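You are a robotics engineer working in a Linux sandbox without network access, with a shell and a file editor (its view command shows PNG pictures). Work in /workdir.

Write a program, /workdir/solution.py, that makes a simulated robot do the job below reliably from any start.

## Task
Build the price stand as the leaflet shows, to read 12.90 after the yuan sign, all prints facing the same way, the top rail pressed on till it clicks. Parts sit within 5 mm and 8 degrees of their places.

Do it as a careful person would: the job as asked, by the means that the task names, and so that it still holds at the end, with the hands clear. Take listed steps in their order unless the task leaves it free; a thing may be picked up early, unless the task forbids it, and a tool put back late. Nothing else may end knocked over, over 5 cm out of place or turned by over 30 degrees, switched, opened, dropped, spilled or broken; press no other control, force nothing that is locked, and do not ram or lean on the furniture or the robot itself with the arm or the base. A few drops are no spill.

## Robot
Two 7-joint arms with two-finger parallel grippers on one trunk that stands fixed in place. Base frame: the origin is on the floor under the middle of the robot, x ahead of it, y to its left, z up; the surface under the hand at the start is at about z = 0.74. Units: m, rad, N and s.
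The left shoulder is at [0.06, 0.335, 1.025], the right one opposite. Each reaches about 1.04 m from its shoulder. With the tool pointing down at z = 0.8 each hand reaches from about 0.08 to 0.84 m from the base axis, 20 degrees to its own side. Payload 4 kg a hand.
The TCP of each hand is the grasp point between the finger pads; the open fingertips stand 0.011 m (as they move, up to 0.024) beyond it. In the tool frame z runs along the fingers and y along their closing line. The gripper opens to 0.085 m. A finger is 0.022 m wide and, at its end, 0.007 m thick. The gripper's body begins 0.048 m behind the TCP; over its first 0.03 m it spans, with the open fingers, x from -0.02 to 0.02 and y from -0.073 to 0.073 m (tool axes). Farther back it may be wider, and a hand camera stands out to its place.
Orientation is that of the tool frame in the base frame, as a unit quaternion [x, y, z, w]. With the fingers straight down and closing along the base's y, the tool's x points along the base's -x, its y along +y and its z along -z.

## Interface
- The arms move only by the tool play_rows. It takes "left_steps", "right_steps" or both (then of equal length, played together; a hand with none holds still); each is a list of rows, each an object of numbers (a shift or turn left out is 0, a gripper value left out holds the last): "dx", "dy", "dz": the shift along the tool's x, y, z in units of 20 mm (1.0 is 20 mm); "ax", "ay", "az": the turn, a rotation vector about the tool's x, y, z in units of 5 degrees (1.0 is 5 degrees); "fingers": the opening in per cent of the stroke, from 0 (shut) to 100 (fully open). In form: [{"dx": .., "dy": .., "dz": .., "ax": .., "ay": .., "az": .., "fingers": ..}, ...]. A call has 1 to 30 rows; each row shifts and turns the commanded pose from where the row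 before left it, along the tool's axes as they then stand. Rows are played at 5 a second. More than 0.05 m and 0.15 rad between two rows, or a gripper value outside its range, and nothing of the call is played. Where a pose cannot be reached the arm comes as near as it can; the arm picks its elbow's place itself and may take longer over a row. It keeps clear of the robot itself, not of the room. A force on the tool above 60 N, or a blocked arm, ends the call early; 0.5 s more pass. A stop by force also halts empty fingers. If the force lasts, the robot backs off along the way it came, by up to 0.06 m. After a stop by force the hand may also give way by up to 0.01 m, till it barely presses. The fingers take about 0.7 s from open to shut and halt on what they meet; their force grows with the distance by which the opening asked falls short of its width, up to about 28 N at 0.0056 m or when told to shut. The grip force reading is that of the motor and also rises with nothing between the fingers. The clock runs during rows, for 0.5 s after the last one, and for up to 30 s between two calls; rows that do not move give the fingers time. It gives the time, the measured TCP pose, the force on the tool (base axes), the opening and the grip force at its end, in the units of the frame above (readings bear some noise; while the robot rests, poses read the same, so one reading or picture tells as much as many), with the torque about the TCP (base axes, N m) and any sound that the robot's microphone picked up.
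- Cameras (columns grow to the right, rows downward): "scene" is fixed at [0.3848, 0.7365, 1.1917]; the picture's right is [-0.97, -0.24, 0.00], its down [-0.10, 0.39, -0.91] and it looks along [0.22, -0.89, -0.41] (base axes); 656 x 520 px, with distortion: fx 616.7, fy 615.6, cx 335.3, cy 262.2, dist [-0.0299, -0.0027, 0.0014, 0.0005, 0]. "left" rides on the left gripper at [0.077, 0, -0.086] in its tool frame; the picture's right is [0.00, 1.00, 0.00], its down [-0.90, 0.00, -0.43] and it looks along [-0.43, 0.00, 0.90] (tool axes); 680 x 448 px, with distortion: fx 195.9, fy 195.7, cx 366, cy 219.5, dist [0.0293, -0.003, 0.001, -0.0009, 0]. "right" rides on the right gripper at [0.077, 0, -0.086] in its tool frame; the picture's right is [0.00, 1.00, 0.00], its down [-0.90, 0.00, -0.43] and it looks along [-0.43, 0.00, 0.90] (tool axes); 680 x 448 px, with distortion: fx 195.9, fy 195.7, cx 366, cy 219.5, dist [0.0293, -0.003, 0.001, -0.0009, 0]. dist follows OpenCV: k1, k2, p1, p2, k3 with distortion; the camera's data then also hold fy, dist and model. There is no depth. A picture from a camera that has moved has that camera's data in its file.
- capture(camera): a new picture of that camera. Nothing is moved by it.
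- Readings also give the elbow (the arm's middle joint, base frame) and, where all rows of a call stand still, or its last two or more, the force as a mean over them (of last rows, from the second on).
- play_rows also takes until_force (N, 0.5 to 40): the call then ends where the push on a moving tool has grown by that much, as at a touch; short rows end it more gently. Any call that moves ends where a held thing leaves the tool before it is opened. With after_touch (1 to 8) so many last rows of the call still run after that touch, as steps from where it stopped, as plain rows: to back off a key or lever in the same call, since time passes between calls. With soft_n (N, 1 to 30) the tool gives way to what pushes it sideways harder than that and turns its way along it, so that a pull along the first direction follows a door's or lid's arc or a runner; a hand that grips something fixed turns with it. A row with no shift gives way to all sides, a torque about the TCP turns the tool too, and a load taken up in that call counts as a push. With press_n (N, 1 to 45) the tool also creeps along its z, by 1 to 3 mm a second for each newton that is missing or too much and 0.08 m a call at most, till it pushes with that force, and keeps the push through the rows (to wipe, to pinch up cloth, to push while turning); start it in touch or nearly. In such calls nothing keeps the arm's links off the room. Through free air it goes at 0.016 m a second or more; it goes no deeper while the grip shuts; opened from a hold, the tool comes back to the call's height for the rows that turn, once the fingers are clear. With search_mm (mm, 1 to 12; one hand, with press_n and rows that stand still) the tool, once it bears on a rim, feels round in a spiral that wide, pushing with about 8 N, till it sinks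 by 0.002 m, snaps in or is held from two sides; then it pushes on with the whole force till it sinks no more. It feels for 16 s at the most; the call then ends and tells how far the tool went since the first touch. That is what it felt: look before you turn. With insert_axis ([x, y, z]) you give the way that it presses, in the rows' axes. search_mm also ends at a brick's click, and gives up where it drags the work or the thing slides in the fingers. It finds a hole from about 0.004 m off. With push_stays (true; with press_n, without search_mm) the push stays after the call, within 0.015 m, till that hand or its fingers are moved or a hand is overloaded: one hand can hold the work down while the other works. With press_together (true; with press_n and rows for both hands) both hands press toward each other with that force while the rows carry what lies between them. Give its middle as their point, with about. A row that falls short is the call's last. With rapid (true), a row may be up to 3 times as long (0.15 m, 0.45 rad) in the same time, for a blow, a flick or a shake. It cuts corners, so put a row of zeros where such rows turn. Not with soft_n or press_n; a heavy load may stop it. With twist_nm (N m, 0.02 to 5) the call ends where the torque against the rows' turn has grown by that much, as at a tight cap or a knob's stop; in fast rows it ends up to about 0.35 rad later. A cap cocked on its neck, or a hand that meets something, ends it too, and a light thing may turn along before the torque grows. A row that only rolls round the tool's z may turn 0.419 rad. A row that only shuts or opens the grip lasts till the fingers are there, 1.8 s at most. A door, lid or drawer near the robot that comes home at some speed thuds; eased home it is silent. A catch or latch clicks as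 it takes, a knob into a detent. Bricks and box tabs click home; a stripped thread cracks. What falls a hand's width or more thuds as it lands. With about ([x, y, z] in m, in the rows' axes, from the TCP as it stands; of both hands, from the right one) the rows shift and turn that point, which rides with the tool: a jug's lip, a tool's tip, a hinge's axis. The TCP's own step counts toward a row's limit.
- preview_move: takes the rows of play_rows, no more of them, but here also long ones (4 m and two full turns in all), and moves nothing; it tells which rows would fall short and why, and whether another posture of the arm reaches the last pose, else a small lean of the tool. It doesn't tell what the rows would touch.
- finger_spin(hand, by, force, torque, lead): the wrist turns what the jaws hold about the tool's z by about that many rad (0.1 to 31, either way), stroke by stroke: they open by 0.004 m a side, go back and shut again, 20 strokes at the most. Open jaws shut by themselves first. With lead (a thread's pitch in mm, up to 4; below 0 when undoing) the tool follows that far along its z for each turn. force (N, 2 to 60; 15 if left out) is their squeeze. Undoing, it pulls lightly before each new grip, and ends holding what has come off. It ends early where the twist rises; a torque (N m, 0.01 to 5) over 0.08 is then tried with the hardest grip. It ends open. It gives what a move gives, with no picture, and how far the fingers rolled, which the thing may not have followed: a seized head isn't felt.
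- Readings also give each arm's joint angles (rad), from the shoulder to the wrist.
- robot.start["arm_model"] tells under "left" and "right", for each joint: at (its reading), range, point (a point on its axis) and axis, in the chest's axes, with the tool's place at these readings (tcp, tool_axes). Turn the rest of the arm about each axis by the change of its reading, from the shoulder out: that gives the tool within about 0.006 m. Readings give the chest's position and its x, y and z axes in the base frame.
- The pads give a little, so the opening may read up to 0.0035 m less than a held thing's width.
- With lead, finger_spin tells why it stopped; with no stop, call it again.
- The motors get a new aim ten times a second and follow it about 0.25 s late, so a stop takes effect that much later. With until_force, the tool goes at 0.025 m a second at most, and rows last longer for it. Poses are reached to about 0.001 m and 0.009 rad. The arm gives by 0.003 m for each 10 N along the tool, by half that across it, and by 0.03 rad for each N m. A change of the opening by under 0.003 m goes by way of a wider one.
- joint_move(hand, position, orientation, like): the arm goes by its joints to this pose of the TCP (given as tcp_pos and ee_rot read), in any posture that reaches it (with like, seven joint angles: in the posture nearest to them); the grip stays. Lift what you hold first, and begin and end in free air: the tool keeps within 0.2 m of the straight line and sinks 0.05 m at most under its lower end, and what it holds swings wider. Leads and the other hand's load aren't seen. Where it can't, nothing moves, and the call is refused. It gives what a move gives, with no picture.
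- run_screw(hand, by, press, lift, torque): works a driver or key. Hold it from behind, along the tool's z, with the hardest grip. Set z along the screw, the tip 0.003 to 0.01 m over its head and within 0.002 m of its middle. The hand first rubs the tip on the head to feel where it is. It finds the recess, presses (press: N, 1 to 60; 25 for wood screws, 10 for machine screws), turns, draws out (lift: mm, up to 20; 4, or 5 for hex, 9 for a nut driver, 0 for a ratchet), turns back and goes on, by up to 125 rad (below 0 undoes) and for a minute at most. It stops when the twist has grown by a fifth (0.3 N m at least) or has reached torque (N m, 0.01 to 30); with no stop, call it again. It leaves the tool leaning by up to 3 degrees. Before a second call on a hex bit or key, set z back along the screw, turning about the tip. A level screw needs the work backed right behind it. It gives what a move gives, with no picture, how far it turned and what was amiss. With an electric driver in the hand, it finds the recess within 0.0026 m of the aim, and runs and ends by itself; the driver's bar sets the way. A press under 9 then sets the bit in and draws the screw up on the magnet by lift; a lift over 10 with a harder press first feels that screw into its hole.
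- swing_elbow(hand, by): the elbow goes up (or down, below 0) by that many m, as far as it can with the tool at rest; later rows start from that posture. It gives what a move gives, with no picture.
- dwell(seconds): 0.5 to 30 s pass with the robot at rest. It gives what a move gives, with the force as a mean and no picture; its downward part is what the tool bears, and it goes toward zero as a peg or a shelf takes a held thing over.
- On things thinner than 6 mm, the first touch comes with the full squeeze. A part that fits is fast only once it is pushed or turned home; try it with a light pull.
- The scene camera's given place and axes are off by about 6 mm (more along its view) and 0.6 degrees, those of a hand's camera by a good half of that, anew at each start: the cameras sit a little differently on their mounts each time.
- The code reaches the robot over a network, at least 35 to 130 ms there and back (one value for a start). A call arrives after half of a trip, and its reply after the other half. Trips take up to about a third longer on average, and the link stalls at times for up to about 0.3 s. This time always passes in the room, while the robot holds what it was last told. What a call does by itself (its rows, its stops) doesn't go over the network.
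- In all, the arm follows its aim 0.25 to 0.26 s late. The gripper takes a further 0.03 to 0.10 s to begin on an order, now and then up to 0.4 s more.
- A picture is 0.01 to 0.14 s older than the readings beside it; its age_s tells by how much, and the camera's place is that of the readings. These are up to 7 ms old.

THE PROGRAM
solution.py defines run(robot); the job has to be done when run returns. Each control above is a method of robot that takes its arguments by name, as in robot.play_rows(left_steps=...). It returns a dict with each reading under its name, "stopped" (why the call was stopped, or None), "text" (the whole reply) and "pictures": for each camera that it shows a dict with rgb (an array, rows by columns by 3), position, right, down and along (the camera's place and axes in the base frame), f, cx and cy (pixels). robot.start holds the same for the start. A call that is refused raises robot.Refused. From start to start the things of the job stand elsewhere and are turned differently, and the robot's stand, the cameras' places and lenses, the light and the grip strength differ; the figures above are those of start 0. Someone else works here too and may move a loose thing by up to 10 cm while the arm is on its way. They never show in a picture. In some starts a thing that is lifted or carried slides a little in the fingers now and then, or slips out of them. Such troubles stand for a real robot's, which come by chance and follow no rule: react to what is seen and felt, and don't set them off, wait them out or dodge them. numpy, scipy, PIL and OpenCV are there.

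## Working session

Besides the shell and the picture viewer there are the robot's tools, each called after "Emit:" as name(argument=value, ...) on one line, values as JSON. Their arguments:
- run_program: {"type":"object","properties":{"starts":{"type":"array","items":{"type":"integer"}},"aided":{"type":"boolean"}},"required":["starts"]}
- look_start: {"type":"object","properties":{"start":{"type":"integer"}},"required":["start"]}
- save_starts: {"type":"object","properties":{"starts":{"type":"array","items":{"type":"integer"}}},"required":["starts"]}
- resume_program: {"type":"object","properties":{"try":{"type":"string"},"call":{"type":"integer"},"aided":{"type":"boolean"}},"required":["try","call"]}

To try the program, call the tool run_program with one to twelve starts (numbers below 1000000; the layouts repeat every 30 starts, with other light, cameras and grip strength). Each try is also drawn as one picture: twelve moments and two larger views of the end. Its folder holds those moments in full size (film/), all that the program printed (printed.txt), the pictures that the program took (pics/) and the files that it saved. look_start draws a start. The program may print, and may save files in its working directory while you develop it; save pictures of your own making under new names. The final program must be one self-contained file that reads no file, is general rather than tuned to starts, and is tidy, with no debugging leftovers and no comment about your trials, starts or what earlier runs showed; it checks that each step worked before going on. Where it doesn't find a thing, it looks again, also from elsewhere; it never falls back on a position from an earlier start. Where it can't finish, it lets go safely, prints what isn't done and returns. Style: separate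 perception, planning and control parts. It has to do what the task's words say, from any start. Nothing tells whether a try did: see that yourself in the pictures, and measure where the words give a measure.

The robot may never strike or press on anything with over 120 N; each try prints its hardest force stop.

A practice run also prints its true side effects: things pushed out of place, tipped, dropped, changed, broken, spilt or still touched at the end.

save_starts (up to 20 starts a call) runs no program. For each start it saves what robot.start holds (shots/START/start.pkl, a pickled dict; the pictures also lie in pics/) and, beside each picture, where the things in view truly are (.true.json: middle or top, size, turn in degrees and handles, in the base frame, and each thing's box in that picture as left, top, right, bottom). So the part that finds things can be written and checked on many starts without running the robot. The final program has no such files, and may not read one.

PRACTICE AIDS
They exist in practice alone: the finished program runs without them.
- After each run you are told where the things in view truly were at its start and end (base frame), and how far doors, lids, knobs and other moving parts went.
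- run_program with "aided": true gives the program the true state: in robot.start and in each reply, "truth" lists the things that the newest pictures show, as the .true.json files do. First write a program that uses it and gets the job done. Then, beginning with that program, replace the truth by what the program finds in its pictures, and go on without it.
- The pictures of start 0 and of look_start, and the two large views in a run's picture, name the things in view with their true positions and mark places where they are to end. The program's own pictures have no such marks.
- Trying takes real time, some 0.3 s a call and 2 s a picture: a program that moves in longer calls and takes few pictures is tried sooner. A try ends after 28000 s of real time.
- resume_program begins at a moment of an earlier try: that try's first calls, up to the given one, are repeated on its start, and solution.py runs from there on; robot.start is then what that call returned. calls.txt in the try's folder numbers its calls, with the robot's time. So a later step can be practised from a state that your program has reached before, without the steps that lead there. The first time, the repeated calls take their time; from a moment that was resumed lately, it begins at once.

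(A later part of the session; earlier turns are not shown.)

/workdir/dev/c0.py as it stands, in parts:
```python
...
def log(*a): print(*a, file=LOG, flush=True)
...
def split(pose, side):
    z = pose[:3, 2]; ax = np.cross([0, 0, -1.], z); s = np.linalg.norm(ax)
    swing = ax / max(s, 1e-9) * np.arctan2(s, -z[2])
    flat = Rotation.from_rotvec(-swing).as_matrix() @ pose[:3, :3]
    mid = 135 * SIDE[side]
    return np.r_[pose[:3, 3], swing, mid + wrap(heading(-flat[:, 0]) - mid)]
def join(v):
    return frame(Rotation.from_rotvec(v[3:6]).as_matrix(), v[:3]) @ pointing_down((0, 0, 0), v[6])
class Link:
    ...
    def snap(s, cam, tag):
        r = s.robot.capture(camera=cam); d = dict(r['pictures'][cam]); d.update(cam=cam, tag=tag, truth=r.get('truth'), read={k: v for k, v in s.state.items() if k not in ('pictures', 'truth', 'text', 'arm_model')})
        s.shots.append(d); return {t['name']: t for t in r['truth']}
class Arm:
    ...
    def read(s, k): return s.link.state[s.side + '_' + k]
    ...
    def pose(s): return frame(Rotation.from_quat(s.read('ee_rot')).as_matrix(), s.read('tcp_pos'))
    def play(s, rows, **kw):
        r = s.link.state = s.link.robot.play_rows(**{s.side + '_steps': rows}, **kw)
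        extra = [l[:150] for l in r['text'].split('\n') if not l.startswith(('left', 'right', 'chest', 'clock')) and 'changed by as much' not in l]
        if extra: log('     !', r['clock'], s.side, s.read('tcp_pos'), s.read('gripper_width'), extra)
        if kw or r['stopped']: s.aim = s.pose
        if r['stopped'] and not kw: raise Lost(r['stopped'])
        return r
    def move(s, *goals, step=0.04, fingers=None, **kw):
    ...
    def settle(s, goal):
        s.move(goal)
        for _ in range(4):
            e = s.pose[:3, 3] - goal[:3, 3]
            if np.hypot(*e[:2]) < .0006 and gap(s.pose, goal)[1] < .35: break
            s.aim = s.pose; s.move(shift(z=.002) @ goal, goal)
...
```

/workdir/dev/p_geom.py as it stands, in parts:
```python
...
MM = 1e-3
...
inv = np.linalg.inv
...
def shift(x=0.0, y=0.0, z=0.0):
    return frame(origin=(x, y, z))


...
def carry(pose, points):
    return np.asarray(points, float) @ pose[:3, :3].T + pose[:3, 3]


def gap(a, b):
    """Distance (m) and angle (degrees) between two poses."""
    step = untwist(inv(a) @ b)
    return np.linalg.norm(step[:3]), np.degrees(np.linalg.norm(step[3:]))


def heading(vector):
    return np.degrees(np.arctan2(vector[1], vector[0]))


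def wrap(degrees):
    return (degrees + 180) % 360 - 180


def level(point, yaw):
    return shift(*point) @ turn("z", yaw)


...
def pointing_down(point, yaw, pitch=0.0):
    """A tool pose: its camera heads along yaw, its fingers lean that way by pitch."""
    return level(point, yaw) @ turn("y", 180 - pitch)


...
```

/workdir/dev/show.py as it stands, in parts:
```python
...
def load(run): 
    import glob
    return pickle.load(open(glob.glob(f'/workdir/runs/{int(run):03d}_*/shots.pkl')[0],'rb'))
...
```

```bash
cd /workdir && ls dev runs && cat dev/p_head.py dev/p_geom.py dev/c0.py dev/e4.py
```

```text
dev:
ba.py
c0.py
e1.py
e2.py
e3.py
e4.py
e5.py
fit0.py
fit1.pkl
fit1.py
mini.py
o1.py
p_geom.py
p_head.py
show.py
vis0.py

runs:
003_start10
004_start4
005_start4
006_start4
007_start4
008_start1
008_start16
008_start5
008_start7
009_start16
010_start1
010_start7
"""Builds the price stand: foot, name plate, pole, cassette, five tiles, top rail, star."""

import itertools
from dataclasses import dataclass, field

import cv2
import numpy as np
from scipy.spatial.transform import Rotation

# ======================================================================================
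# Geometry
# ======================================================================================

MM = 1e-3
EYE = np.eye(4)
inv = np.linalg.inv


def frame(rotation=np.eye(3), origin=(0, 0, 0)):
    pose = np.eye(4)
    pose[:3, :3], pose[:3, 3] = rotation, origin
    return pose


def shift(x=0.0, y=0.0, z=0.0):
    return frame(origin=(x, y, z))


def turn(axis, degrees):
    return frame(Rotation.from_euler(axis, degrees, degrees=True).as_matrix())


def twist(step):
    """The pose that a small shift (3 numbers) and rotation vector (3 more) stand for."""
    return frame(Rotation.from_rotvec(step[3:]).as_matrix(), step[:3])


def untwist(pose):
    return np.r_[pose[:3, 3], Rotation.from_matrix(pose[:3, :3]).as_rotvec()]


def carry(pose, points):
    return np.asarray(points, float) @ pose[:3, :3].T + pose[:3, 3]


def gap(a, b):
    """Distance (m) and angle (degrees) between two poses."""
    step = untwist(inv(a) @ b)
    return np.linalg.norm(step[:3]), np.degrees(np.linalg.norm(step[3:]))


def heading(vector):
    return np.degrees(np.arctan2(vector[1], vector[0]))


def wrap(degrees):
    return (degrees + 180) % 360 - 180


def level(point, yaw):
    return shift(*point) @ turn("z", yaw)


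def unit(vector):
    return vector / np.linalg.norm(vector, axis=-1, keepdims=True)


def pointing_down(point, yaw, pitch=0.0):
    """A tool pose: its camera heads along yaw, its fingers lean that way by pitch."""
    return level(point, yaw) @ turn("y", 180 - pitch)


def box_hits(boxes, origin, rays):
    """For each ray, the multiple of it at which it first meets one of the boxes."""
    with np.errstate(divide="ignore", invalid="ignore"):
        walls = (boxes[None] - origin) / rays[:, None, None, :]
    enter = np.nanmax(walls.min(2), axis=2)
    leave = np.nanmin(walls.max(2), axis=2)
    return np.where((enter < leave) & (leave > 0), enter, np.inf).min(1)
import pickle, re
SIDE = {"left": 1, "right": -1}
MOUNT = shift(0.077, 0, -0.086) @ turn("y", -25.47) @ turn("z", 90)
LOG = open('log.txt', 'w')
def log(*a): print(*a, file=LOG, flush=True)
np.set_printoptions(suppress=True, linewidth=200)
class Lost(Exception): pass
def split(pose, side):
    z = pose[:3, 2]; ax = np.cross([0, 0, -1.], z); s = np.linalg.norm(ax)
    swing = ax / max(s, 1e-9) * np.arctan2(s, -z[2])
    flat = Rotation.from_rotvec(-swing).as_matrix() @ pose[:3, :3]
    mid = 135 * SIDE[side]
    return np.r_[pose[:3, 3], swing, mid + wrap(heading(-flat[:, 0]) - mid)]
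def join(v):
    return frame(Rotation.from_rotvec(v[3:6]).as_matrix(), v[:3]) @ pointing_down((0, 0, 0), v[6])
class Link:
    def __init__(s, robot): s.robot = robot; s.state = robot.start; s.shots = []
    def snap(s, cam, tag):
        r = s.robot.capture(camera=cam); d = dict(r['pictures'][cam]); d.update(cam=cam, tag=tag, truth=r.get('truth'), read={k: v for k, v in s.state.items() if k not in ('pictures', 'truth', 'text', 'arm_model')})
        s.shots.append(d); return {t['name']: t for t in r['truth']}
class Arm:
    def __init__(s, link, side): s.link = link; s.side = side; s.aim = s.pose
    def read(s, k): return s.link.state[s.side + '_' + k]
    @property
    def pose(s): return frame(Rotation.from_quat(s.read('ee_rot')).as_matrix(), s.read('tcp_pos'))
    def play(s, rows, **kw):
        r = s.link.state = s.link.robot.play_rows(**{s.side + '_steps': rows}, **kw)
        extra = [l[:150] for l in r['text'].split('\n') if not l.startswith(('left', 'right', 'chest', 'clock')) and 'changed by as much' not in l]
        if extra: log('     !', r['clock'], s.side, s.read('tcp_pos'), s.read('gripper_width'), extra)
        if kw or r['stopped']: s.aim = s.pose
        if r['stopped'] and not kw: raise Lost(r['stopped'])
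        return r
    def move(s, *goals, step=0.04, fingers=None, **kw):
        rows = []; at = s.aim
        for g in goals:
            a, b = split(at, s.side), split(g, s.side); d = b - a
            n = int(np.ceil(max(np.linalg.norm(d[:3]) / step, (np.linalg.norm(d[3:6]) + abs(np.radians(d[6]))) / 0.14, 1)))
            for i in range(1, n + 1):
                nx = join(a + d * i / n); v = untwist(inv(at) @ nx); at = nx
                rows.append(dict(zip(('dx', 'dy', 'dz', 'ax', 'ay', 'az'), map(float, np.r_[v[:3] / .02, np.degrees(v[3:]) / 5]))))
        if fingers is not None: rows[0]['fingers'] = fingers
        s.aim = at
        for i in range(0, len(rows), 30):
            if s.play(rows[i:i + 30], **kw)['stopped']: break
        d, a = gap(s.pose, at)
        if (d > .012 or a > 4) and not kw: log('   SHORT', s.side, at[:3, 3].round(3), round(d, 4), round(a, 1), s.read('joint angles')); s.aim = s.pose
    def settle(s, goal):
        s.move(goal)
        for _ in range(4):
            e = s.pose[:3, 3] - goal[:3, 3]
            if np.hypot(*e[:2]) < .0006 and gap(s.pose, goal)[1] < .35: break
            s.aim = s.pose; s.move(shift(z=.002) @ goal, goal)
def watch(side, target, dist, elev):
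    c = np.array(target) + dist * np.array([0, SIDE[side] * np.cos(np.radians(elev)), np.sin(np.radians(elev))])
    return pointing_down(c, 90 * SIDE[side], elev - 100) @ shift(-0.077, 0, 0.086)
def run(robot):
    K = Link(robot); L = Arm(K, 'left'); R = Arm(K, 'right')
    try: job(K, L, R)
    finally: K.snap('scene', 'end'); pickle.dump(K.shots, open('shots.pkl', 'wb'))
def job(K, L, R):
    T = {t['name']: t for t in K.state['truth']}
    def P(t): return level([t['centre'][0], t['centre'][1], t['centre'][2] - t['size'][2] / 2], t['yaw'])
    def up(a, z): p = a.aim.copy(); p[2, 3] = z; return p
    def at(p, z): p = p.copy(); p[2, 3] = z; return p
    def inhand(a, name, TT):
        if name not in TT: return 'unseen'
        t = TT[name]; return (carry(inv(a.pose), t['centre']) * 1000).round(1), t['tilt'], round(wrap(t['yaw'] - heading(-a.pose[:3, 0]))), a.read('gripper_width')
    def pick(a, name, g, op, flip=None, safe=.95):
        for _ in range(2):
            G = P(T[name]) @ g
            a.move(up(a, max(safe, a.aim[2, 3])), at(G, safe), shift(z=.05) @ G, fingers=op)
            TT = K.snap(a.side, 'pre ' + name); t = TT.get(name, T[name]); moved = gap(P(t), P(T[name]))
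            if moved[0] > .003: log('  MOVED', name, T[name], t); T[name] = t
            else: break
        a.settle(shift(z=.03) @ G); a.move(G, step=.01); a.play([dict(fingers=0)])
        log(name, K.state['clock'], 'grip', inhand(a, name, K.snap(a.side, 'grip ' + name)))
        a.move(shift(z=.035 if 'foot' not in name else .006) @ G, step=.01)
    def put(a, o, name, G, depth, op, safe, F=6):
        a.move(up(a, safe), at(G, safe), shift(z=depth + .004) @ G); a.settle(shift(z=depth + .004) @ G)
        K.snap(a.side, 'hover ' + name); TT = K.snap(o.side, 'obs ' + name)
        log('    ', K.state['clock'], 'hover', inhand(a, name, TT), 'foot', TT.get('price stand foot', {}).get('centre'))
        a.move(shift(z=depth - .004) @ G, step=.002, until_force=4); z1 = a.pose[2, 3] - G[2, 3] - depth
        if z1 > -.003: a.play([{}] * 5, press_n=F, search_mm=4)
        a.play([{}] * int(8 + depth * 300), press_n=F, soft_n=2)
        log('     first %.1f short %.1f' % (z1 * 1000, (a.pose[2, 3] - G[2, 3]) * 1000), a.read('wrist_force'))
        a.aim = a.pose; a.play([dict(fingers=op)]); a.move(shift(z=.04) @ a.aim, step=.02); K.snap(o.side, 'after ' + name); a.move(up(a, safe))
    def hold(z, y=0, yaw=180): return pointing_down((0, y * MM, z * MM), yaw)
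    R.move(pointing_down((.42, -.35, 1.0), -30))
    site = level((.45, T['square pole']['centre'][1]-.152, .74), 180)
    f = 'price stand foot'; g = min((hold(45, 12, y) for y in (0, 180)), key=lambda g: abs(split(P(T[f]) @ g, 'left')[6] - 130) + (0 if True else 0))
    pick(L, f, g, 70); log('   lift', K.robot.dwell(seconds=1)['left_wrist_force'])
    mid = L.aim.copy(); mid[:2, 3] = (site @ g)[:2, 3]
    L.move(mid, step=.015); log('   slid', L.read('wrist_force'), (L.pose-mid)[:3,3]); L.move(shift(z=.006) @ site @ g, step=.015); log('    ', K.state['clock'], 'hover', inhand(L, f, K.snap('left', 'hover foot')), L.read('wrist_force'), L.read('wrist_torque'), gap(L.pose, site@g))
    L.move(site @ g); L.play([dict(fingers=70)]); L.move(up(L, .87))
    t = K.snap('left', 'after foot')[f]; S = P(t); S[2, 3] = .74; log('  site', t)
    def W(o, z, d, e): o.move(up(o, 1.0), at(watch(o.side, carry(S, (0, 0, z)), d, e), 1.0), watch(o.side, carry(S, (0, 0, z)), d, e), fingers=100); log('   watch', o.side, o.read('joint angles'), o.read('elbow'))
    def attempt(a, o, name, g, op, place, depth, safe, F=6):
        try: pick(a, name, g, op); put(a, o, name, S @ shift(*np.array(place) * MM) @ g, depth * MM, op, safe, F)
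        except Lost as e:
            K.state = K.robot.dwell(seconds=1); a.aim = a.pose; TT = K.snap(a.side, 'lost ' + name); TT.update(K.snap('scene', 'lost')); log('  LOST', name, TT.get(name)); a.move(up(a, 1.0), fingers=50)
    W(R, .05, .2, 50)
    attempt(L, R, 'name plate', hold(44), 30, (0, -42, 18), 8, .93)
    attempt(L, R, 'square pole', hold(83), 45, (0, 12, 18), 34, .95, 10)
    W(R, .12, .19, 35)
    attempt(L, R, 'figure cassette', hold(77, 5), 30, (0, 12, 74.5), 28.5, .97, 10)
    R.move(up(R, 1.0), pointing_down((.5, -.25, 1.0), -90)); W(L, .155, .18, 35)
    for k, n in enumerate(['yuan sign tile', 'figure one tile', 'figure two tile', 'figure nine tile', 'figure nought tile']):
        attempt(R, L, n, hold(71, 0, 0), 30, ((k - 2) * 40, 12, 111), 42, 1.01, 5)
    L.move(up(L, 1.0), pointing_down((.5, .25, 1.0), 90)); W(R, .16, .19, 35)
    g = min((hold(26, 0, y) for y in (0, 180)), key=lambda g: abs(split(P(T['top rail']) @ g, 'left')[6] - 110))
    attempt(L, R, 'top rail', g, 50, (0, 12, 166), 7.5, 1.0, 15)
    R.move(up(R, 1.0), pointing_down((.5, -.25, 1.0), -90)); W(L, .19, .18, 35)
    attempt(R, L, 'sale star', hold(78, 0, 0), 30, (0, 12, 178), 12, 1.05, 5)
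```

```bash
cd /workdir && cat dev/fit0.py dev/vis0.py dev/show.py && cat dev/fit1.py
```

```text
import sys; sys.path.insert(0,'dev')
import numpy as np, cv2
from scipy.spatial.transform import Rotation
exec(open('dev/p_geom.py').read())
from show import *
from vis0 import proj, rays as pixrays, camT, ortho, ticks
from scipy.optimize import least_squares
from scipy import ndimage
def B(x0,x1,y0,y1,z0,z1): return np.array([[x0,y0,z0],[x1,y1,z1]])*MM
def gripper(w):
    w=w*1000/2; tip=11+13.3*np.sqrt(max(0,1-(w/42.6)**2))
    out=[B(-38,38,-40,40,-200,-62)]
    for s in (1,-1):
        for (x,y0,y1,z0,z1) in [(13,w-1.5,w+10,tip-40,tip+2),(13,w,w+15,tip-40,tip-10),(21,w-3,w+30,tip-58,tip-36),(21,min(w,15)-3,w+36,-80,tip-52)]:
            out.append(B(-x,x,min(s*y0,s*y1),max(s*y0,s*y1),z0,z1))
    return np.array(out)
def samples(boxes,step=2*MM):
    I=[];U=[];A=[]
    for i,b in enumerate(boxes):
        for a in range(3):
            L=b[1,a]-b[0,a]; n=int((L-2*MM)/step)
            if n<1: continue
            for t in (np.arange(n)+.5)/n:
                for p in (0,1):
                    for q in (0,1):
                        u=np.zeros(3);u[a]=(MM+t*(L-2*MM))/L;u[(a+1)%3]=p;u[(a+2)%3]=q
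                        I.append(i);U.append(u);A.append(a)
    return np.array(I),np.array(U),np.array(A)
def pts(boxes,I,U,r=0):
    lo=boxes[I,0]+r;hi=boxes[I,1]-r; return lo+U*(hi-lo)
FEAT={'red':lambda c:(c[...,0]-c[...,1])/(c[...,0]+c[...,1]+20)*3,'yellow':lambda c:(c[...,1]-c[...,2])/(c[...,1]+c[...,2]+20)*2,'dark':lambda c:-np.log(c.mean(-1)+60)*2,'light':lambda c:np.log(c.mean(-1)+60)*2}
LIN={'red':np.array([1,-.5,-.5]),'yellow':np.array([0,1,-1.]),'dark':np.ones(3),'light':np.ones(3)}
def toolT(s):
    h=s['cam'];r=s['read'];C=camT(s)
    return C@inv(frame(Rotation.from_euler('xyz',[-25.47,0,90.05],degrees=True).as_matrix(),[.077,0,-.086]))
def match(s,C,M,boxes,kind,rng,others=(),step=2*MM,internal=False,thr=0.12):
    I,U,A=samples(boxes,step); P=pts(boxes,I,U); K=inv(C)@M; o=inv(K)[:3,3]
    ar=np.arange(len(I)); sg=2*U-1
    f1=sg[ar,(A+1)%3]*(o-P)[ar,(A+1)%3]>0; f2=sg[ar,(A+2)%3]*(o-P)[ar,(A+2)%3]>0
    Pc=carry(K,P); ok=(f1!=f2)&(Pc[:,2]>0.02)&(np.abs(Pc[:,:2]).max(1)<2*Pc[:,2])
    I,U,A,P,sg=I[ok],U[ok],A[ok],P[ok],sg[ok]
    D=np.eye(3)[A]; N=unit(np.cross(D,P-o)); N*=np.sign((N*sg*(1-D)).sum(1))[:,None]
    px=np.linalg.norm(P-o,axis=1)[:,None]/s['f']
    ok=box_hits(boxes+np.array([1,-1])[:,None]*5e-5,o,P-o)>0.999
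    for k in (.3,2.5):
        h=box_hits(boxes,o,P+N*px*k-o); ok&=(h>1.02) if internal else np.isinf(h)
    ok&=np.isfinite(box_hits(boxes,o,P-N*px*2-o))
    obs=list(others)
    if s['cam']!='scene': obs.append((toolT(s),gripper(s['read'][s['cam']+'_gripper_width']),False))
    for (Mo,bo,same) in obs:
        X=inv(Mo)@M
        for k in (-2,2.5): 
            h=box_hits(bo,carry(X,o),(P+N*px*k-o)@X[:3,:3].T); ok&=np.isinf(h) if same else h>1
    I,U,A,P,N,D=I[ok],U[ok],A[ok],P[ok],N[ok],D[ok]
    uv=proj(s,carry(K,P)); t=proj(s,carry(K,P+D*1e-4))-uv; L=np.linalg.norm(t,axis=1); t=unit(t); n=np.c_[t[:,1],-t[:,0]]
    n*=np.sign(((proj(s,carry(K,P+N*1e-4))-uv)*n).sum(1))[:,None]
    H,W=s['rgb'].shape[:2]; ok=(uv.min(1)>rng+4)&(uv[:,0]<W-rng-5)&(uv[:,1]<H-rng-5)&(L*step/1e-4>0.7)
    I,U,N,uv,t,n=I[ok],U[ok],N[ok],uv[ok],t[ok],n[ok]
    if not len(I): return None
    im=s['rgb'].astype(np.float32)
    def prof(c,ss):
        out=0
        for k in (-1,0,1):
            q=(c[:,None]+ss[None,:,None]*n[:,None]+k*0.7*t[:,None]).astype(np.float32); out=out+cv2.remap(im,q[...,0],q[...,1],cv2.INTER_LINEAR)/3
        return out
    ss=np.arange(-rng-1,rng+1.01,.5); F=FEAT[kind](prof(uv,ss)); g=F[:,:-4]-F[:,4:]; ss=ss[2:-2]
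    j=(g*np.exp(-.5*(ss/rng/1.2)**2)).argmax(1); st=g[np.arange(len(j)),j]; d=ss[j]
    for _ in range(3):
        w=np.linspace(-1.5,1.5,13); F=prof(uv+d[:,None]*n,w)@LIN[kind]; a=np.clip((F-F[:,-1:])/(F[:,:1]-F[:,-1:]+1e-6),0,1)
        d=d+np.trapezoid(a,w,axis=1)-1.5
    ok=(st>thr)&(np.abs(d-ss[j])<1.2)
    return dict(I=I[ok],U=U[ok],N=N[ok],n=n[ok],uv=(uv+d[:,None]*n)[ok],miss=uv[~ok])
def resid(s,C,M,boxes,m,r):
    P=pts(boxes,m['I'],m['U'],r)+m['N']*r
    return ((proj(s,carry(inv(C)@M,P))-m['uv'])*m['n']).sum(1)
def wire(im,s,C,M,boxes,sc,col=(0,255,255),off=(0,0)):
    I,U,A=samples(boxes,.7*MM); P=pts(boxes,I,U); K=inv(C)@M; o=inv(K)[:3,3]
    ok=(box_hits(boxes+np.array([1,-1])[:,None]*5e-5,o,P-o)>0.999)&(carry(K,P)[:,2]>0.02)
    for q in ((proj(s,carry(K,P[ok]))-off+.5)*sc-.5).round().astype(int):
        if 0<=q[0]<im.shape[1] and 0<=q[1]<im.shape[0]: im[q[1],q[0]]=col
import numpy as np, cv2
from scipy.spatial.transform import Rotation as Rot
from scipy.optimize import least_squares
np.set_printoptions(suppress=True,linewidth=200,precision=4)
def T(R=np.eye(3),p=(0,0,0)):
    M=np.eye(4);M[:3,:3]=R;M[:3,3]=p;return M
def tw(v): return T(Rot.from_rotvec(v[3:]).as_matrix(),v[:3])
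def yawT(p,deg): return T(Rot.from_euler('z',deg,degrees=True).as_matrix(),p)
def ap(M,P): return P@M[:3,:3].T+M[:3,3]
def camT(s):
    R=np.c_[s['right'],s['down'],s['along']];U,_,V=np.linalg.svd(R);return T(U@V,s['position'])
def proj(s,Pc):
    k1,k2,p1,p2,k3=s['dist'];x=Pc[...,0]/Pc[...,2];y=Pc[...,1]/Pc[...,2];r=x*x+y*y
    d=1+k1*r+k2*r*r
    return np.stack([s['f']*(x*d+2*p1*x*y+p2*(r+2*x*x))+s['cx'],s['fy']*(y*d+p1*(r+2*y*y)+2*p2*x*y)+s['cy']],-1)
def rays(s,uv):
    K=np.array([[s['f'],0,s['cx']],[0,s['fy'],s['cy']],[0,0,1]])
    q=cv2.undistortPointsIter(np.asarray(uv,float).reshape(-1,1,2),K,np.array(s['dist'],float),None,None,(3,20,1e-6)).reshape(-1,2)
    return np.c_[q,np.ones(len(q))]
def ortho(s,M,mount,plane,lim,res=0.1,off=0.):
    """rectified picture of a plane of the part frame M (mm)."""
    a=np.arange(lim[0],lim[1],res);b=np.arange(lim[3],lim[2],-res);A,B=np.meshgrid(a,b);O=A*0+off
    P={'xy':(A,B,O),'xz':(A,O,B),'yz':(O,A,B)}[plane];P=np.stack(P,-1)/1000
    uv=proj(s,ap(np.linalg.inv(camT(s)@mount)@M,P)).astype(np.float32)
    im=cv2.remap(s['rgb'],uv[...,0],uv[...,1],cv2.INTER_CUBIC)
    return im
def ticks(im,lim,res,step=5):
    im=im.copy()
    for x in np.arange(np.ceil(lim[0]/step)*step,lim[1],step):
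        u=int(round((x-lim[0])/res)); cv2.line(im,(u,0),(u,8),(0,255,255),1)
        if x%(2*step)==0: cv2.putText(im,'%d'%x,(u-10,22),0,0.4,(0,255,255),1)
        for y in np.arange(np.ceil(lim[2]/step)*step,lim[3],step): cv2.circle(im,(u,int(round((lim[3]-y)/res))),1,(0,255,255),-1)
    for y in np.arange(np.ceil(lim[2]/step)*step,lim[3],step):
        v=int(round((lim[3]-y)/res)); cv2.putText(im,'%d'%y,(2,v+4),0,0.4,(0,255,255),1)
    return im
import pickle,sys,numpy as np,cv2
def load(run): 
    import glob
    return pickle.load(open(glob.glob(f'/workdir/runs/{int(run):03d}_*/shots.pkl')[0],'rb'))
def sheet(ims,out,cols=3,scale=1.0,gamma=1.0):
    ims=[cv2.resize(i,None,fx=scale,fy=scale,interpolation=cv2.INTER_CUBIC if scale>1 else cv2.INTER_AREA) for i in ims]
    h=max(i.shape[0] for i in ims);w=max(i.shape[1] for i in ims)
    rows=(len(ims)+cols-1)//cols
    W=np.zeros((h*rows,w*min(cols,len(ims)),3),np.uint8)
    for k,i in enumerate(ims):
        i=(255*(i/255.)**gamma).astype(np.uint8)
        W[k//cols*h:k//cols*h+i.shape[0],k%cols*w:k%cols*w+i.shape[1]]=i
    cv2.imwrite(out,W[...,::-1])
if __name__=='__main__':
    S=load(sys.argv[1]); idx=eval(sys.argv[2]); kw=eval('dict(%s)'%(sys.argv[3] if len(sys.argv)>3 else ''))
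    crop=kw.pop('crop',None)
    ims=[]
    for i in idx:
        im=S[i]['rgb'].copy()
        if crop: im=im[crop[1]:crop[3],crop[0]:crop[2]].copy()
        cv2.putText(im,str(i),(3,12),0,0.4,(255,255,0),1); ims.append(im)
    sheet(ims,'/workdir/v/a.png',**kw)
exec(open('dev/fit0.py').read())
S=load(5)
def foot(d): return np.array([B(-90,90,-60,60,0,d['ft']),B(-13.5,13.5,12-13.5,12+13.5,d['ft'],52)])
def cass(d):
    W=d['cw'];pw=d['pw'];pd=d['pd'];top=d['ctop']
    o=[B(-W,-W+pw,-pd,pd,d['cb'],99),B(W-pw,W,-pd,pd,d['cb'],99),B(-W+pw,W-pw,d['bw'],d['bk'],d['cb'],top),B(-W+pw,W-pw,d['fr'],d['bk'],d['cb'],d['cb']+4),B(-12.5,12.5,-12.5,12.5,0,d['cb'])]
    for k in (-1.5,-.5,.5,1.5):
        x=k*d['pitch']; o+= [B(x-d['fw'],x+d['fw'],d['fr'],d['fr']+2.5,d['cb'],top),B(x-.7,x+.7,d['fr'],d['bk'],d['cb'],top)]
    return np.array(o)
def rail(d): return np.array([B(-112,112,-10,10,0,d['rt']),B(-d['rx'],d['rx'],-d['ry'],d['ry'],d['rt'],24)])
def tile(d): return np.array([B(-18,18,-2.5,2.5,0,62)])
def plate(d): return np.array([B(-60,60,-2,2,0,36)])
D=dict(ft=14,cw=108.5,pw=10,pd=6,ctop=75,cb=28,bw=3,bk=6,fr=-6,pitch=39.5,fw=5,rt=12,rx=19,ry=5.5,r_foot=2,r_cass=.5,r_rail=.5,r_tile=.5,bias=0.)
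parts={'foot':(foot,'dark',level([.623,.017,.74],-86),[0,1,2,3,4,11,18],'r_foot'),'cass':(cass,'red',level([.74,.26,.747],-90),[5,6,7,8,9,20],'r_cass'),'rail':(rail,'red',level([.446,.035,.74],-104),[11,12,13,2],'r_rail')}
for nm,(x,y) in dict(t9=(.55,-.14),t5=(.55,-.2),ty=(.55,-.26),t0=(.625,-.14),t2=(.625,-.2),t7=(.625,-.26),t1=(.7,-.14)).items():
    parts[nm]=(tile,'yellow',level([x,y,.746],-90),[14,15,16,17,18,19],'r_tile')
holder=np.array([B(-23,23,-7,7,0,13)])
free=['ft','cw','pw','pd','ctop','cb','bk','r_foot','r_rail','r_tile','rt','bias']
names=list(parts)
def unpack(x):
    mount={'left':twist(x[0:6]*MM),'right':twist(x[6:12]*MM)}; off={'left':EYE,'right':shift(*x[12:15]*MM)}
    M={n:parts[n][2]@twist(x[15+6*i:21+6*i]*MM) for i,n in enumerate(names)}
    d=dict(D); d.update({k:D[k]+v for k,v in zip(free,x[15+6*len(names):])})
    return (lambda s:off[s['cam']]@camT(s)@mount[s['cam']]),M,d
x=np.zeros(15+6*len(names)+len(free))
sig=np.r_[[3,3,3,6,6,6]*2,[1.5]*3,np.tile([3,3,1.5,15,15,15],len(names)),[3.]*len(free)]
sig[15+3:15+5]=.1; sig[27+3:27+5]=.1
for rng in (10,6,4,3,2,2,2):
    C,M,d=unpack(x); ms=[]
    for n,(f,kind,_,vs,r) in parts.items():
        oth=[(M[k],parts[k][0](d),parts[k][1]==kind) for k in names if k!=n]+[(parts[k][2],holder,False) for k in names if k[0]=='t']
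        for v in vs:
            m=match(S[v],C(S[v]),M[n],f(d),kind,rng,oth)
            if m: ms.append((n,v,m))
    def res(x,split=False):
        C,M,d=unpack(x); bx={n:parts[n][0](d) for n in names}; Cs={v:C(S[v]) for v in set(v for _,v,_ in ms)}
        rr=[resid(S[v],Cs[v],M[n],bx[n],m,d[parts[n][4]]*MM)+d['bias'] for n,v,m in ms]
        if split: return rr
        r=np.concatenate(rr); c=rng/6; return np.r_[np.sign(r)*c*np.sqrt(np.log1p((r/c)**2))/.6,x/sig]
    x=least_squares(res,x,max_nfev=6,diff_step=None).x
    print(rng,np.median(np.abs(np.concatenate(res(x,True)))))
C,M,d=unpack(x)
print(x[:15].round(2)); print({k:round(d[k],2) for k in free})
for i,n in enumerate(names): print(n,x[15+6*i:21+6*i].round(2))
print([(n,v,len(r),round(float(np.median(np.abs(r))),2)) for (n,v,m),r in zip(ms,res(x,True)) if len(r)>10 and n[0]!='t'])
pickle.dump(([C(s) if s['cam']!='scene' else None for s in S],M,d),open('dev/fit1.pkl','wb'))
ims=[]
for v,n,(x0,y0) in [(1,'foot',(220,120)),(6,'cass',(190,130)),(9,'cass',(220,150)),(15,'t2',(210,100))]:
    im=cv2.resize(S[v]['rgb'][y0:y0+160,x0:x0+320],None,fx=3,fy=3,interpolation=cv2.INTER_CUBIC)
    for k in names: wire(im,S[v],C(S[v]),M[k],parts[k][0](d),3,off=(x0,y0))
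    wire(im,S[v],C(S[v]),toolT(S[v]),gripper(.085),3,(0,255,0),(x0,y0)); ims.append(im)
sheet(ims,'v/a.png',cols=2,gamma=.7)
```

View /workdir/start0/pics/000_scene.png

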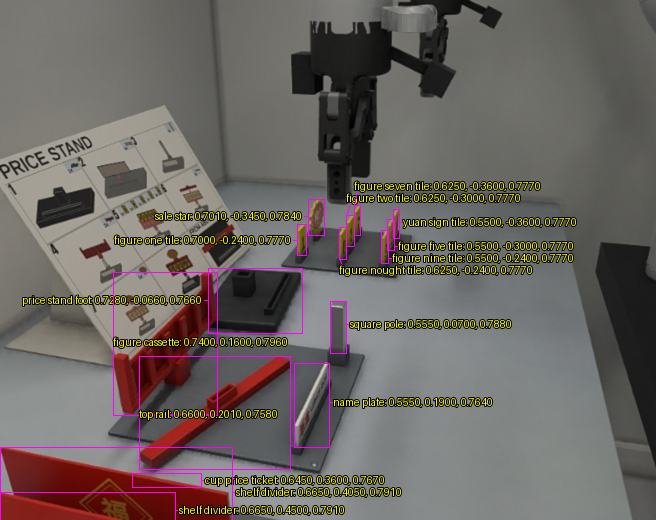

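View /workdir/start0/pics/000_left.png

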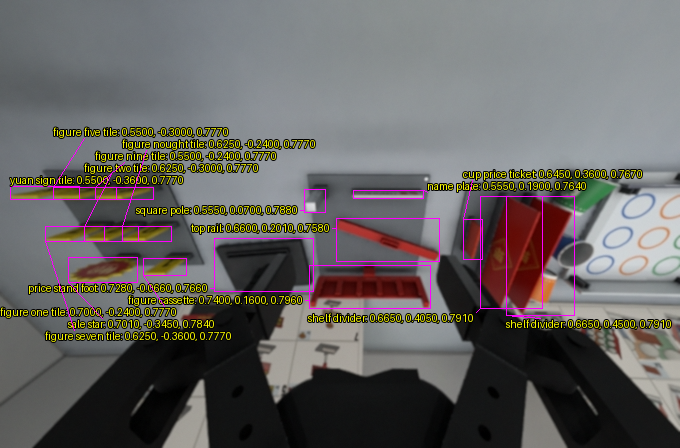

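```bash
cd /workdir && cat runs/010_start1/log.txt runs/010_start7/log.txt; cat runs/007_start4/log.txt; cat shots/0/pics/000_scene.true.json | head -60; ls shots/0 shots/0/pics
```

```text
price stand foot 14.6 grip (array([-0.1, 12.1, 19.6]), 0, 180, 0.0284)
   lift [4.3, -0.7, -7.2]
   slid [9.3, 2.4, -7.9] [ 0.0068  0.002  -0.0023]
     ! 21.8 left [0.4451, 0.0132, 0.7897] 0.0 ['stopped in row 6 (left hand): the held thing left the tool; the commanded pose is now the measured one']
price stand foot 15.2 grip (array([  1.7, -11.7,  18.9]), 0, 0, 0.0283)
   lift [1.7, -2.1, -6.8]
     ! 20.4 left [0.4867, -0.0006, 0.7908] 0.0 ['stopped in row 11 (left hand): the held thing left the tool; the commanded pose is now the measured one']
{"time_s": 0.0, "things": [{"name": "price stand foot", "centre": [0.728, -0.066, 0.766], "size": [0.18, 0.12, 0.052], "yaw": -85.0, "tilt": 0, "foot_top_z": [0.74, 0.792], "box": [208, 268, 302, 333]}, {"name": "square pole", "centre": [0.555, 0.07, 0.788], "size": [0.016, 0.016, 0.085], "yaw": -90.0, "tilt": 0, "foot_top_z": [0.746, 0.831], "box": [330, 301, 346, 353]}, {"name": "figure cassette", "centre": [0.74, 0.16, 0.796], "size": [0.217, 0.025, 0.099], "yaw": -90.0, "tilt": 0, "foot_top_z": [0.747, 0.846], "box": [113, 272, 217, 415]}, {"name": "yuan sign tile", "centre": [0.55, -0.36, 0.777], "size": [0.036, 0.005, 0.062], "yaw": -90.0, "tilt": 0, "foot_top_z": [0.746, 0.808], "box": [393, 209, 399, 238]}, {"name": "figure one tile", "centre": [0.7, -0.24, 0.777], "size": [0.036, 0.005, 0.062], "yaw": -90.0, "tilt": 0, "foot_top_z": [0.746, 0.808], "box": [297, 224, 306, 255]}, {"name": "figure two tile", "centre": [0.625, -0.3, 0.777], "size": [0.036, 0.005, 0.062], "yaw": -90.0, "tilt": 0, "foot_top_z": [0.746, 0.808], "box": [346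, 215, 354, 246]}, {"name": "figure nine tile", "centre": [0.55, -0.24, 0.777], "size": [0.036, 0.005, 0.062], "yaw": -90.0, "tilt": 0, "foot_top_z": [0.746, 0.808], "box": [381, 230, 388, 263]}, {"name": "figure nought tile", "centre": [0.625, -0.24, 0.777], "size": [0.036, 0.005, 0.062], "yaw": -90.0, "tilt": 0, "foot_top_z": [0.746, 0.808], "box": [339, 227, 346, 259]}, {"name": "sale star", "centre": [0.701, -0.345, 0.784], "size": [0.1, 0.004, 0.076], "yaw": -90.0, "tilt": 1, "foot_top_z": [0.746, 0.822], "box": [308, 199, 324, 235]}, {"name": "name plate", "centre": [0.555, 0.19, 0.764], "size": [0.12, 0.004, 0.036], "yaw": -90.0, "tilt": 0, "foot_top_z": [0.746, 0.782], "box": [294, 363, 329, 447]}, {"name": "top rail", "centre": [0.66, 0.201, 0.758], "size": [0.224, 0.02, 0.024], "yaw": 69.0, "tilt": 0, "foot_top_z": [0.746, 0.77], "box": [139, 356, 290, 469]}, {"name": "figure five tile", "centre": [0.55, -0.3, 0.777], "size": [0.036, 0.005, 0.062], "yaw": -90.0, "tilt": 0, "foot_top_z": [0.746, 0.808], "box": [387, 219, 394, 250]}, {"name": "figure seven tile", "centre": [0.625, -0.36, 0.777], "size": [0.036, 0.005, 0.062], "yaw": -90.0, "tilt": 0, "foot_top_z": [0.746, 0.808], "box": [354, 205, 360, 235]}, {"name": "cup price ticket", "centre": [0.645, 0.36, 0.767], "size": [0.07, 0.004, 0.042], "yaw": -180.0, "tilt": 0, "foot_top_z": [0.746, 0.788], "box": [132, 473, 201, 487]}, {"name": "shelf divider", "centre": [0.665, 0.405, 0.791], "size": [0.21, 0.003, 0.09], "yaw": 0.0, "tilt": 0, "foot_top_z": [0.746, 0.836], "box": [0, 447, 232, 532]}, {"name": "shelf divider", "centre": [0.665, 0.45, 0.791], "size": [0.21, 0.003, 0.09], "yaw": 0.0, "tilt": 0, "foot_top_z": [0.746, 0.836], "box": [-2, 492, 175, 531]}]}shots/0:
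pics
start.pkl

shots/0/pics:
000_left.json
000_left.png
000_left.true.json
000_right.json
000_right.png
000_right.true.json
000_scene.json
000_scene.png
000_scene.true.jsoncat: runs/007_start4/log.txt: No such file or directory
```

```bash
cd /workdir && cat > dev/e6.py <<'EOF'
def job(K, L, R):
    T = {t['name']: t for t in K.state['truth']}
    def P(t): return level([t['centre'][0], t['centre'][1], t['centre'][2] - t['size'][2] / 2], t['yaw'])
    def up(a, z): p = a.aim.copy(); p[2, 3] = z; return p
    def at(p, z): p = p.copy(); p[2, 3] = z; return p
    def inhand(a, name, TT):
        if name not in TT: return 'unseen'
        t = TT[name]; return (carry(inv(a.pose), t['centre']) * 1000).round(1), t['centre'][2], t['tilt'], round(wrap(t['yaw'] - heading(-a.pose[:3, 0]))), a.read('gripper_width'), a.read('finger_force'), a.read('wrist_force'), a.read('wrist_torque')
    def hold(z, y=0, yaw=180): return pointing_down((0, y * MM, z * MM), yaw)
    R.move(pointing_down((.42, -.35, 1.0), -30))
    site = level((.45, T['square pole']['centre'][1]-.152, .74), 180)
    f = 'price stand foot'
    gs = [hold(44, 12, y) for y in (0, 180, 90, 270)]
    def cost(g):
        a, b = split(P(T[f]) @ g, 'left')[6], split(site @ g, 'left')[6]
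        return abs(a - 120) + abs(b - 120)
    g = min(gs, key=cost); a = L
    for _ in range(2):
        G = P(T[f]) @ g
        a.move(up(a, .95), at(G, .95), shift(z=.05) @ G, fingers=70)
        t = K.snap(a.side, 'pre').get(f, T[f])
        if gap(P(t), P(T[f]))[0] > .003: log('  MOVED', T[f], t); T[f] = t
        else: break
    log('yaws', split(G, 'left')[6], split(site @ g, 'left')[6], gs.index(g) if 0 else '')
    a.settle(shift(z=.03) @ G); a.move(G, step=.01); a.play([dict(fingers=0)])
    log('grip', inhand(a, f, K.snap(a.side, 'grip')))
    for h in (5, 10, 15):
        a.move(shift(z=h * MM) @ G, step=.0015); log(' lift', h, round((a.pose[2, 3] - G[2, 3]) * 1000, 1), inhand(a, f, K.snap(a.side, 'lift')))
    A, B = split(a.aim, 'left'), split(shift(z=.015) @ site @ g, 'left')
    for k in range(1, 5):
        a.move(join(A + (B - A) * k / 4), step=.01); log(' carry', k, K.state['clock'], inhand(a, f, K.snap(a.side, 'carry')))
    a.move(site @ g, step=.002); log(' down', inhand(a, f, K.snap(a.side, 'down')))
    a.play([dict(fingers=70)]); a.move(up(a, .9))
    log('  site', K.snap('left', 'after foot')[f]['centre'], K.snap('left', 'after foot')[f]['yaw'])
EOF
python3 - <<'EOF'
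s=open('/workdir/dev/e4.py').read()
print(s[:200])
EOF
cat dev/p_head.py dev/p_geom.py dev/c0.py dev/e6.py > solution.py; cat > dev/truths.py <<'EOF'
import json,glob
def truth(k):
    T={}
    for f in glob.glob(f'/workdir/shots/{k}/pics/*.true.json'):
        for t in json.load(open(f))['things']: T[t['name']]=t
    return T
if __name__=='__main__':
    for k in range(30):
        T=truth(k); f=T['price stand foot']; r=T['top rail']; p=T['square pole']['centre']
        print(k,'pole',p[:2],'foot',f['centre'][:2],f['yaw'],'rail',r['centre'],r['yaw'])
EOF
python3 dev/truths.py
```

```text
def run(robot):
    K = Link(robot); L = Arm(K, 'left'); R = Arm(K, 'right')
    try: job(K, L, R)
    finally: K.snap('scene', 'end'); pickle.dump(K.shots, open('shots.pkl', 'wb'))
def job(K, L, R):

0 pole [0.555, 0.07] foot [0.728, -0.066] -85.0 rail [0.66, 0.201, 0.758] 69.0
1 pole [0.555, 0.17] foot [0.625, 0.008] -11.0 rail [0.633, 0.303, 0.758] -73.0
2 pole [0.605, 0.17] foot [0.494, -0.031] 86.0 rail [0.581, 0.099, 0.752] -175.0
3 pole [0.555, 0.12] foot [0.68, -0.033] -108.0 rail [0.443, -0.051, 0.752] 90.0
4 pole [0.555, 0.17] foot [0.623, 0.017] -86.0 rail [0.446, 0.035, 0.752] -104.0
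5 pole [0.555, 0.12] foot [0.576, -0.038] 97.0 rail [0.637, 0.209, 0.758] -94.0
6 pole [0.605, 0.12] foot [0.499, -0.036] 75.0 rail [0.507, 0.303, 0.752] -83.0
7 pole [0.605, 0.17] foot [0.621, -0.014] 155.0 rail [0.664, 0.29, 0.758] -86.0
8 pole [0.605, 0.17] foot [0.525, 0.021] -74.0 rail [0.503, 0.34, 0.752] 82.0
9 pole [0.555, 0.17] foot [0.421, 0.019] 144.0 rail [0.649, 0.084, 0.756] 91.0
10 pole [0.555, 0.17] foot [0.543, -0.027] -176.0 rail [0.729, 0.038, 0.752] -54.0
11 pole [0.605, 0.12] foot [0.625, -0.051] 75.0 rail [0.697, 0.263, 0.758] 70.0
12 pole [0.555, 0.07] foot [0.43, -0.141] 123.0 rail [0.868, 0.252, 0.752] -79.0
13 pole [0.555, 0.17] foot [0.524, 0.03] -102.0 rail [0.652, 0.041, 0.755] -76.0
14 pole [0.605, 0.12] foot [0.549, -0.03] -138.0 rail [0.717, -0.032, 0.752] -71.0
15 pole [0.605, 0.12] foot [0.581, -0.031] -23.0 rail [0.711, 0.273, 0.758] -108.0
16 pole [0.555, 0.17] foot [0.588, 0.022] -4.0 rail [0.645, 0.26, 0.758] -90.0
17 pole [0.605, 0.17] foot [0.667, 0.002] -43.0 rail [0.708, 0.279, 0.758] -108.0
18 pole [0.555, 0.17] foot [0.523, 0.008] 163.0 rail [0.684, 0.3, 0.758] -93.0
19 pole [0.555, 0.12] foot [0.561, -0.034] -113.0 rail [0.663, 0.24, 0.758] 105.0
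20 pole [0.555, 0.17] foot [0.497, 0.021] 146.0 rail [0.379, 0.284, 0.752] -59.0
21 pole [0.555, 0.12] foot [0.689, -0.03] -105.0 rail [0.643, 0.256, 0.758] -91.0
22 pole [0.555, 0.17] foot [0.467, 0.006] -18.0 rail [0.627, 0.119, 0.757] 96.0
23 pole [0.605, 0.17] foot [0.56, 0.006] 18.0 rail [0.443, 0.231, 0.752] -62.0
24 pole [0.555, 0.17] foot [0.582, -0.004] -175.0 rail [0.648, 0.257, 0.758] -95.0
25 pole [0.555, 0.17] foot [0.502, -0.008] 147.0 rail [0.634, 0.286, 0.758] 77.0
26 pole [0.555, 0.17] foot [0.684, 0.003] 155.0 rail [0.442, 0.187, 0.752] 80.0
27 pole [0.605, 0.12] foot [0.669, -0.012] 0.0 rail [0.735, 0.243, 0.758] 95.0
28 pole [0.555, 0.17] foot [0.568, 0.017] 27.0 rail [0.38, 0.233, 0.752] -107.0
29 pole [0.555, 0.17] foot [0.692, 0.011] -33.0 rail [0.397, 0.108, 0.752] -120.0
```

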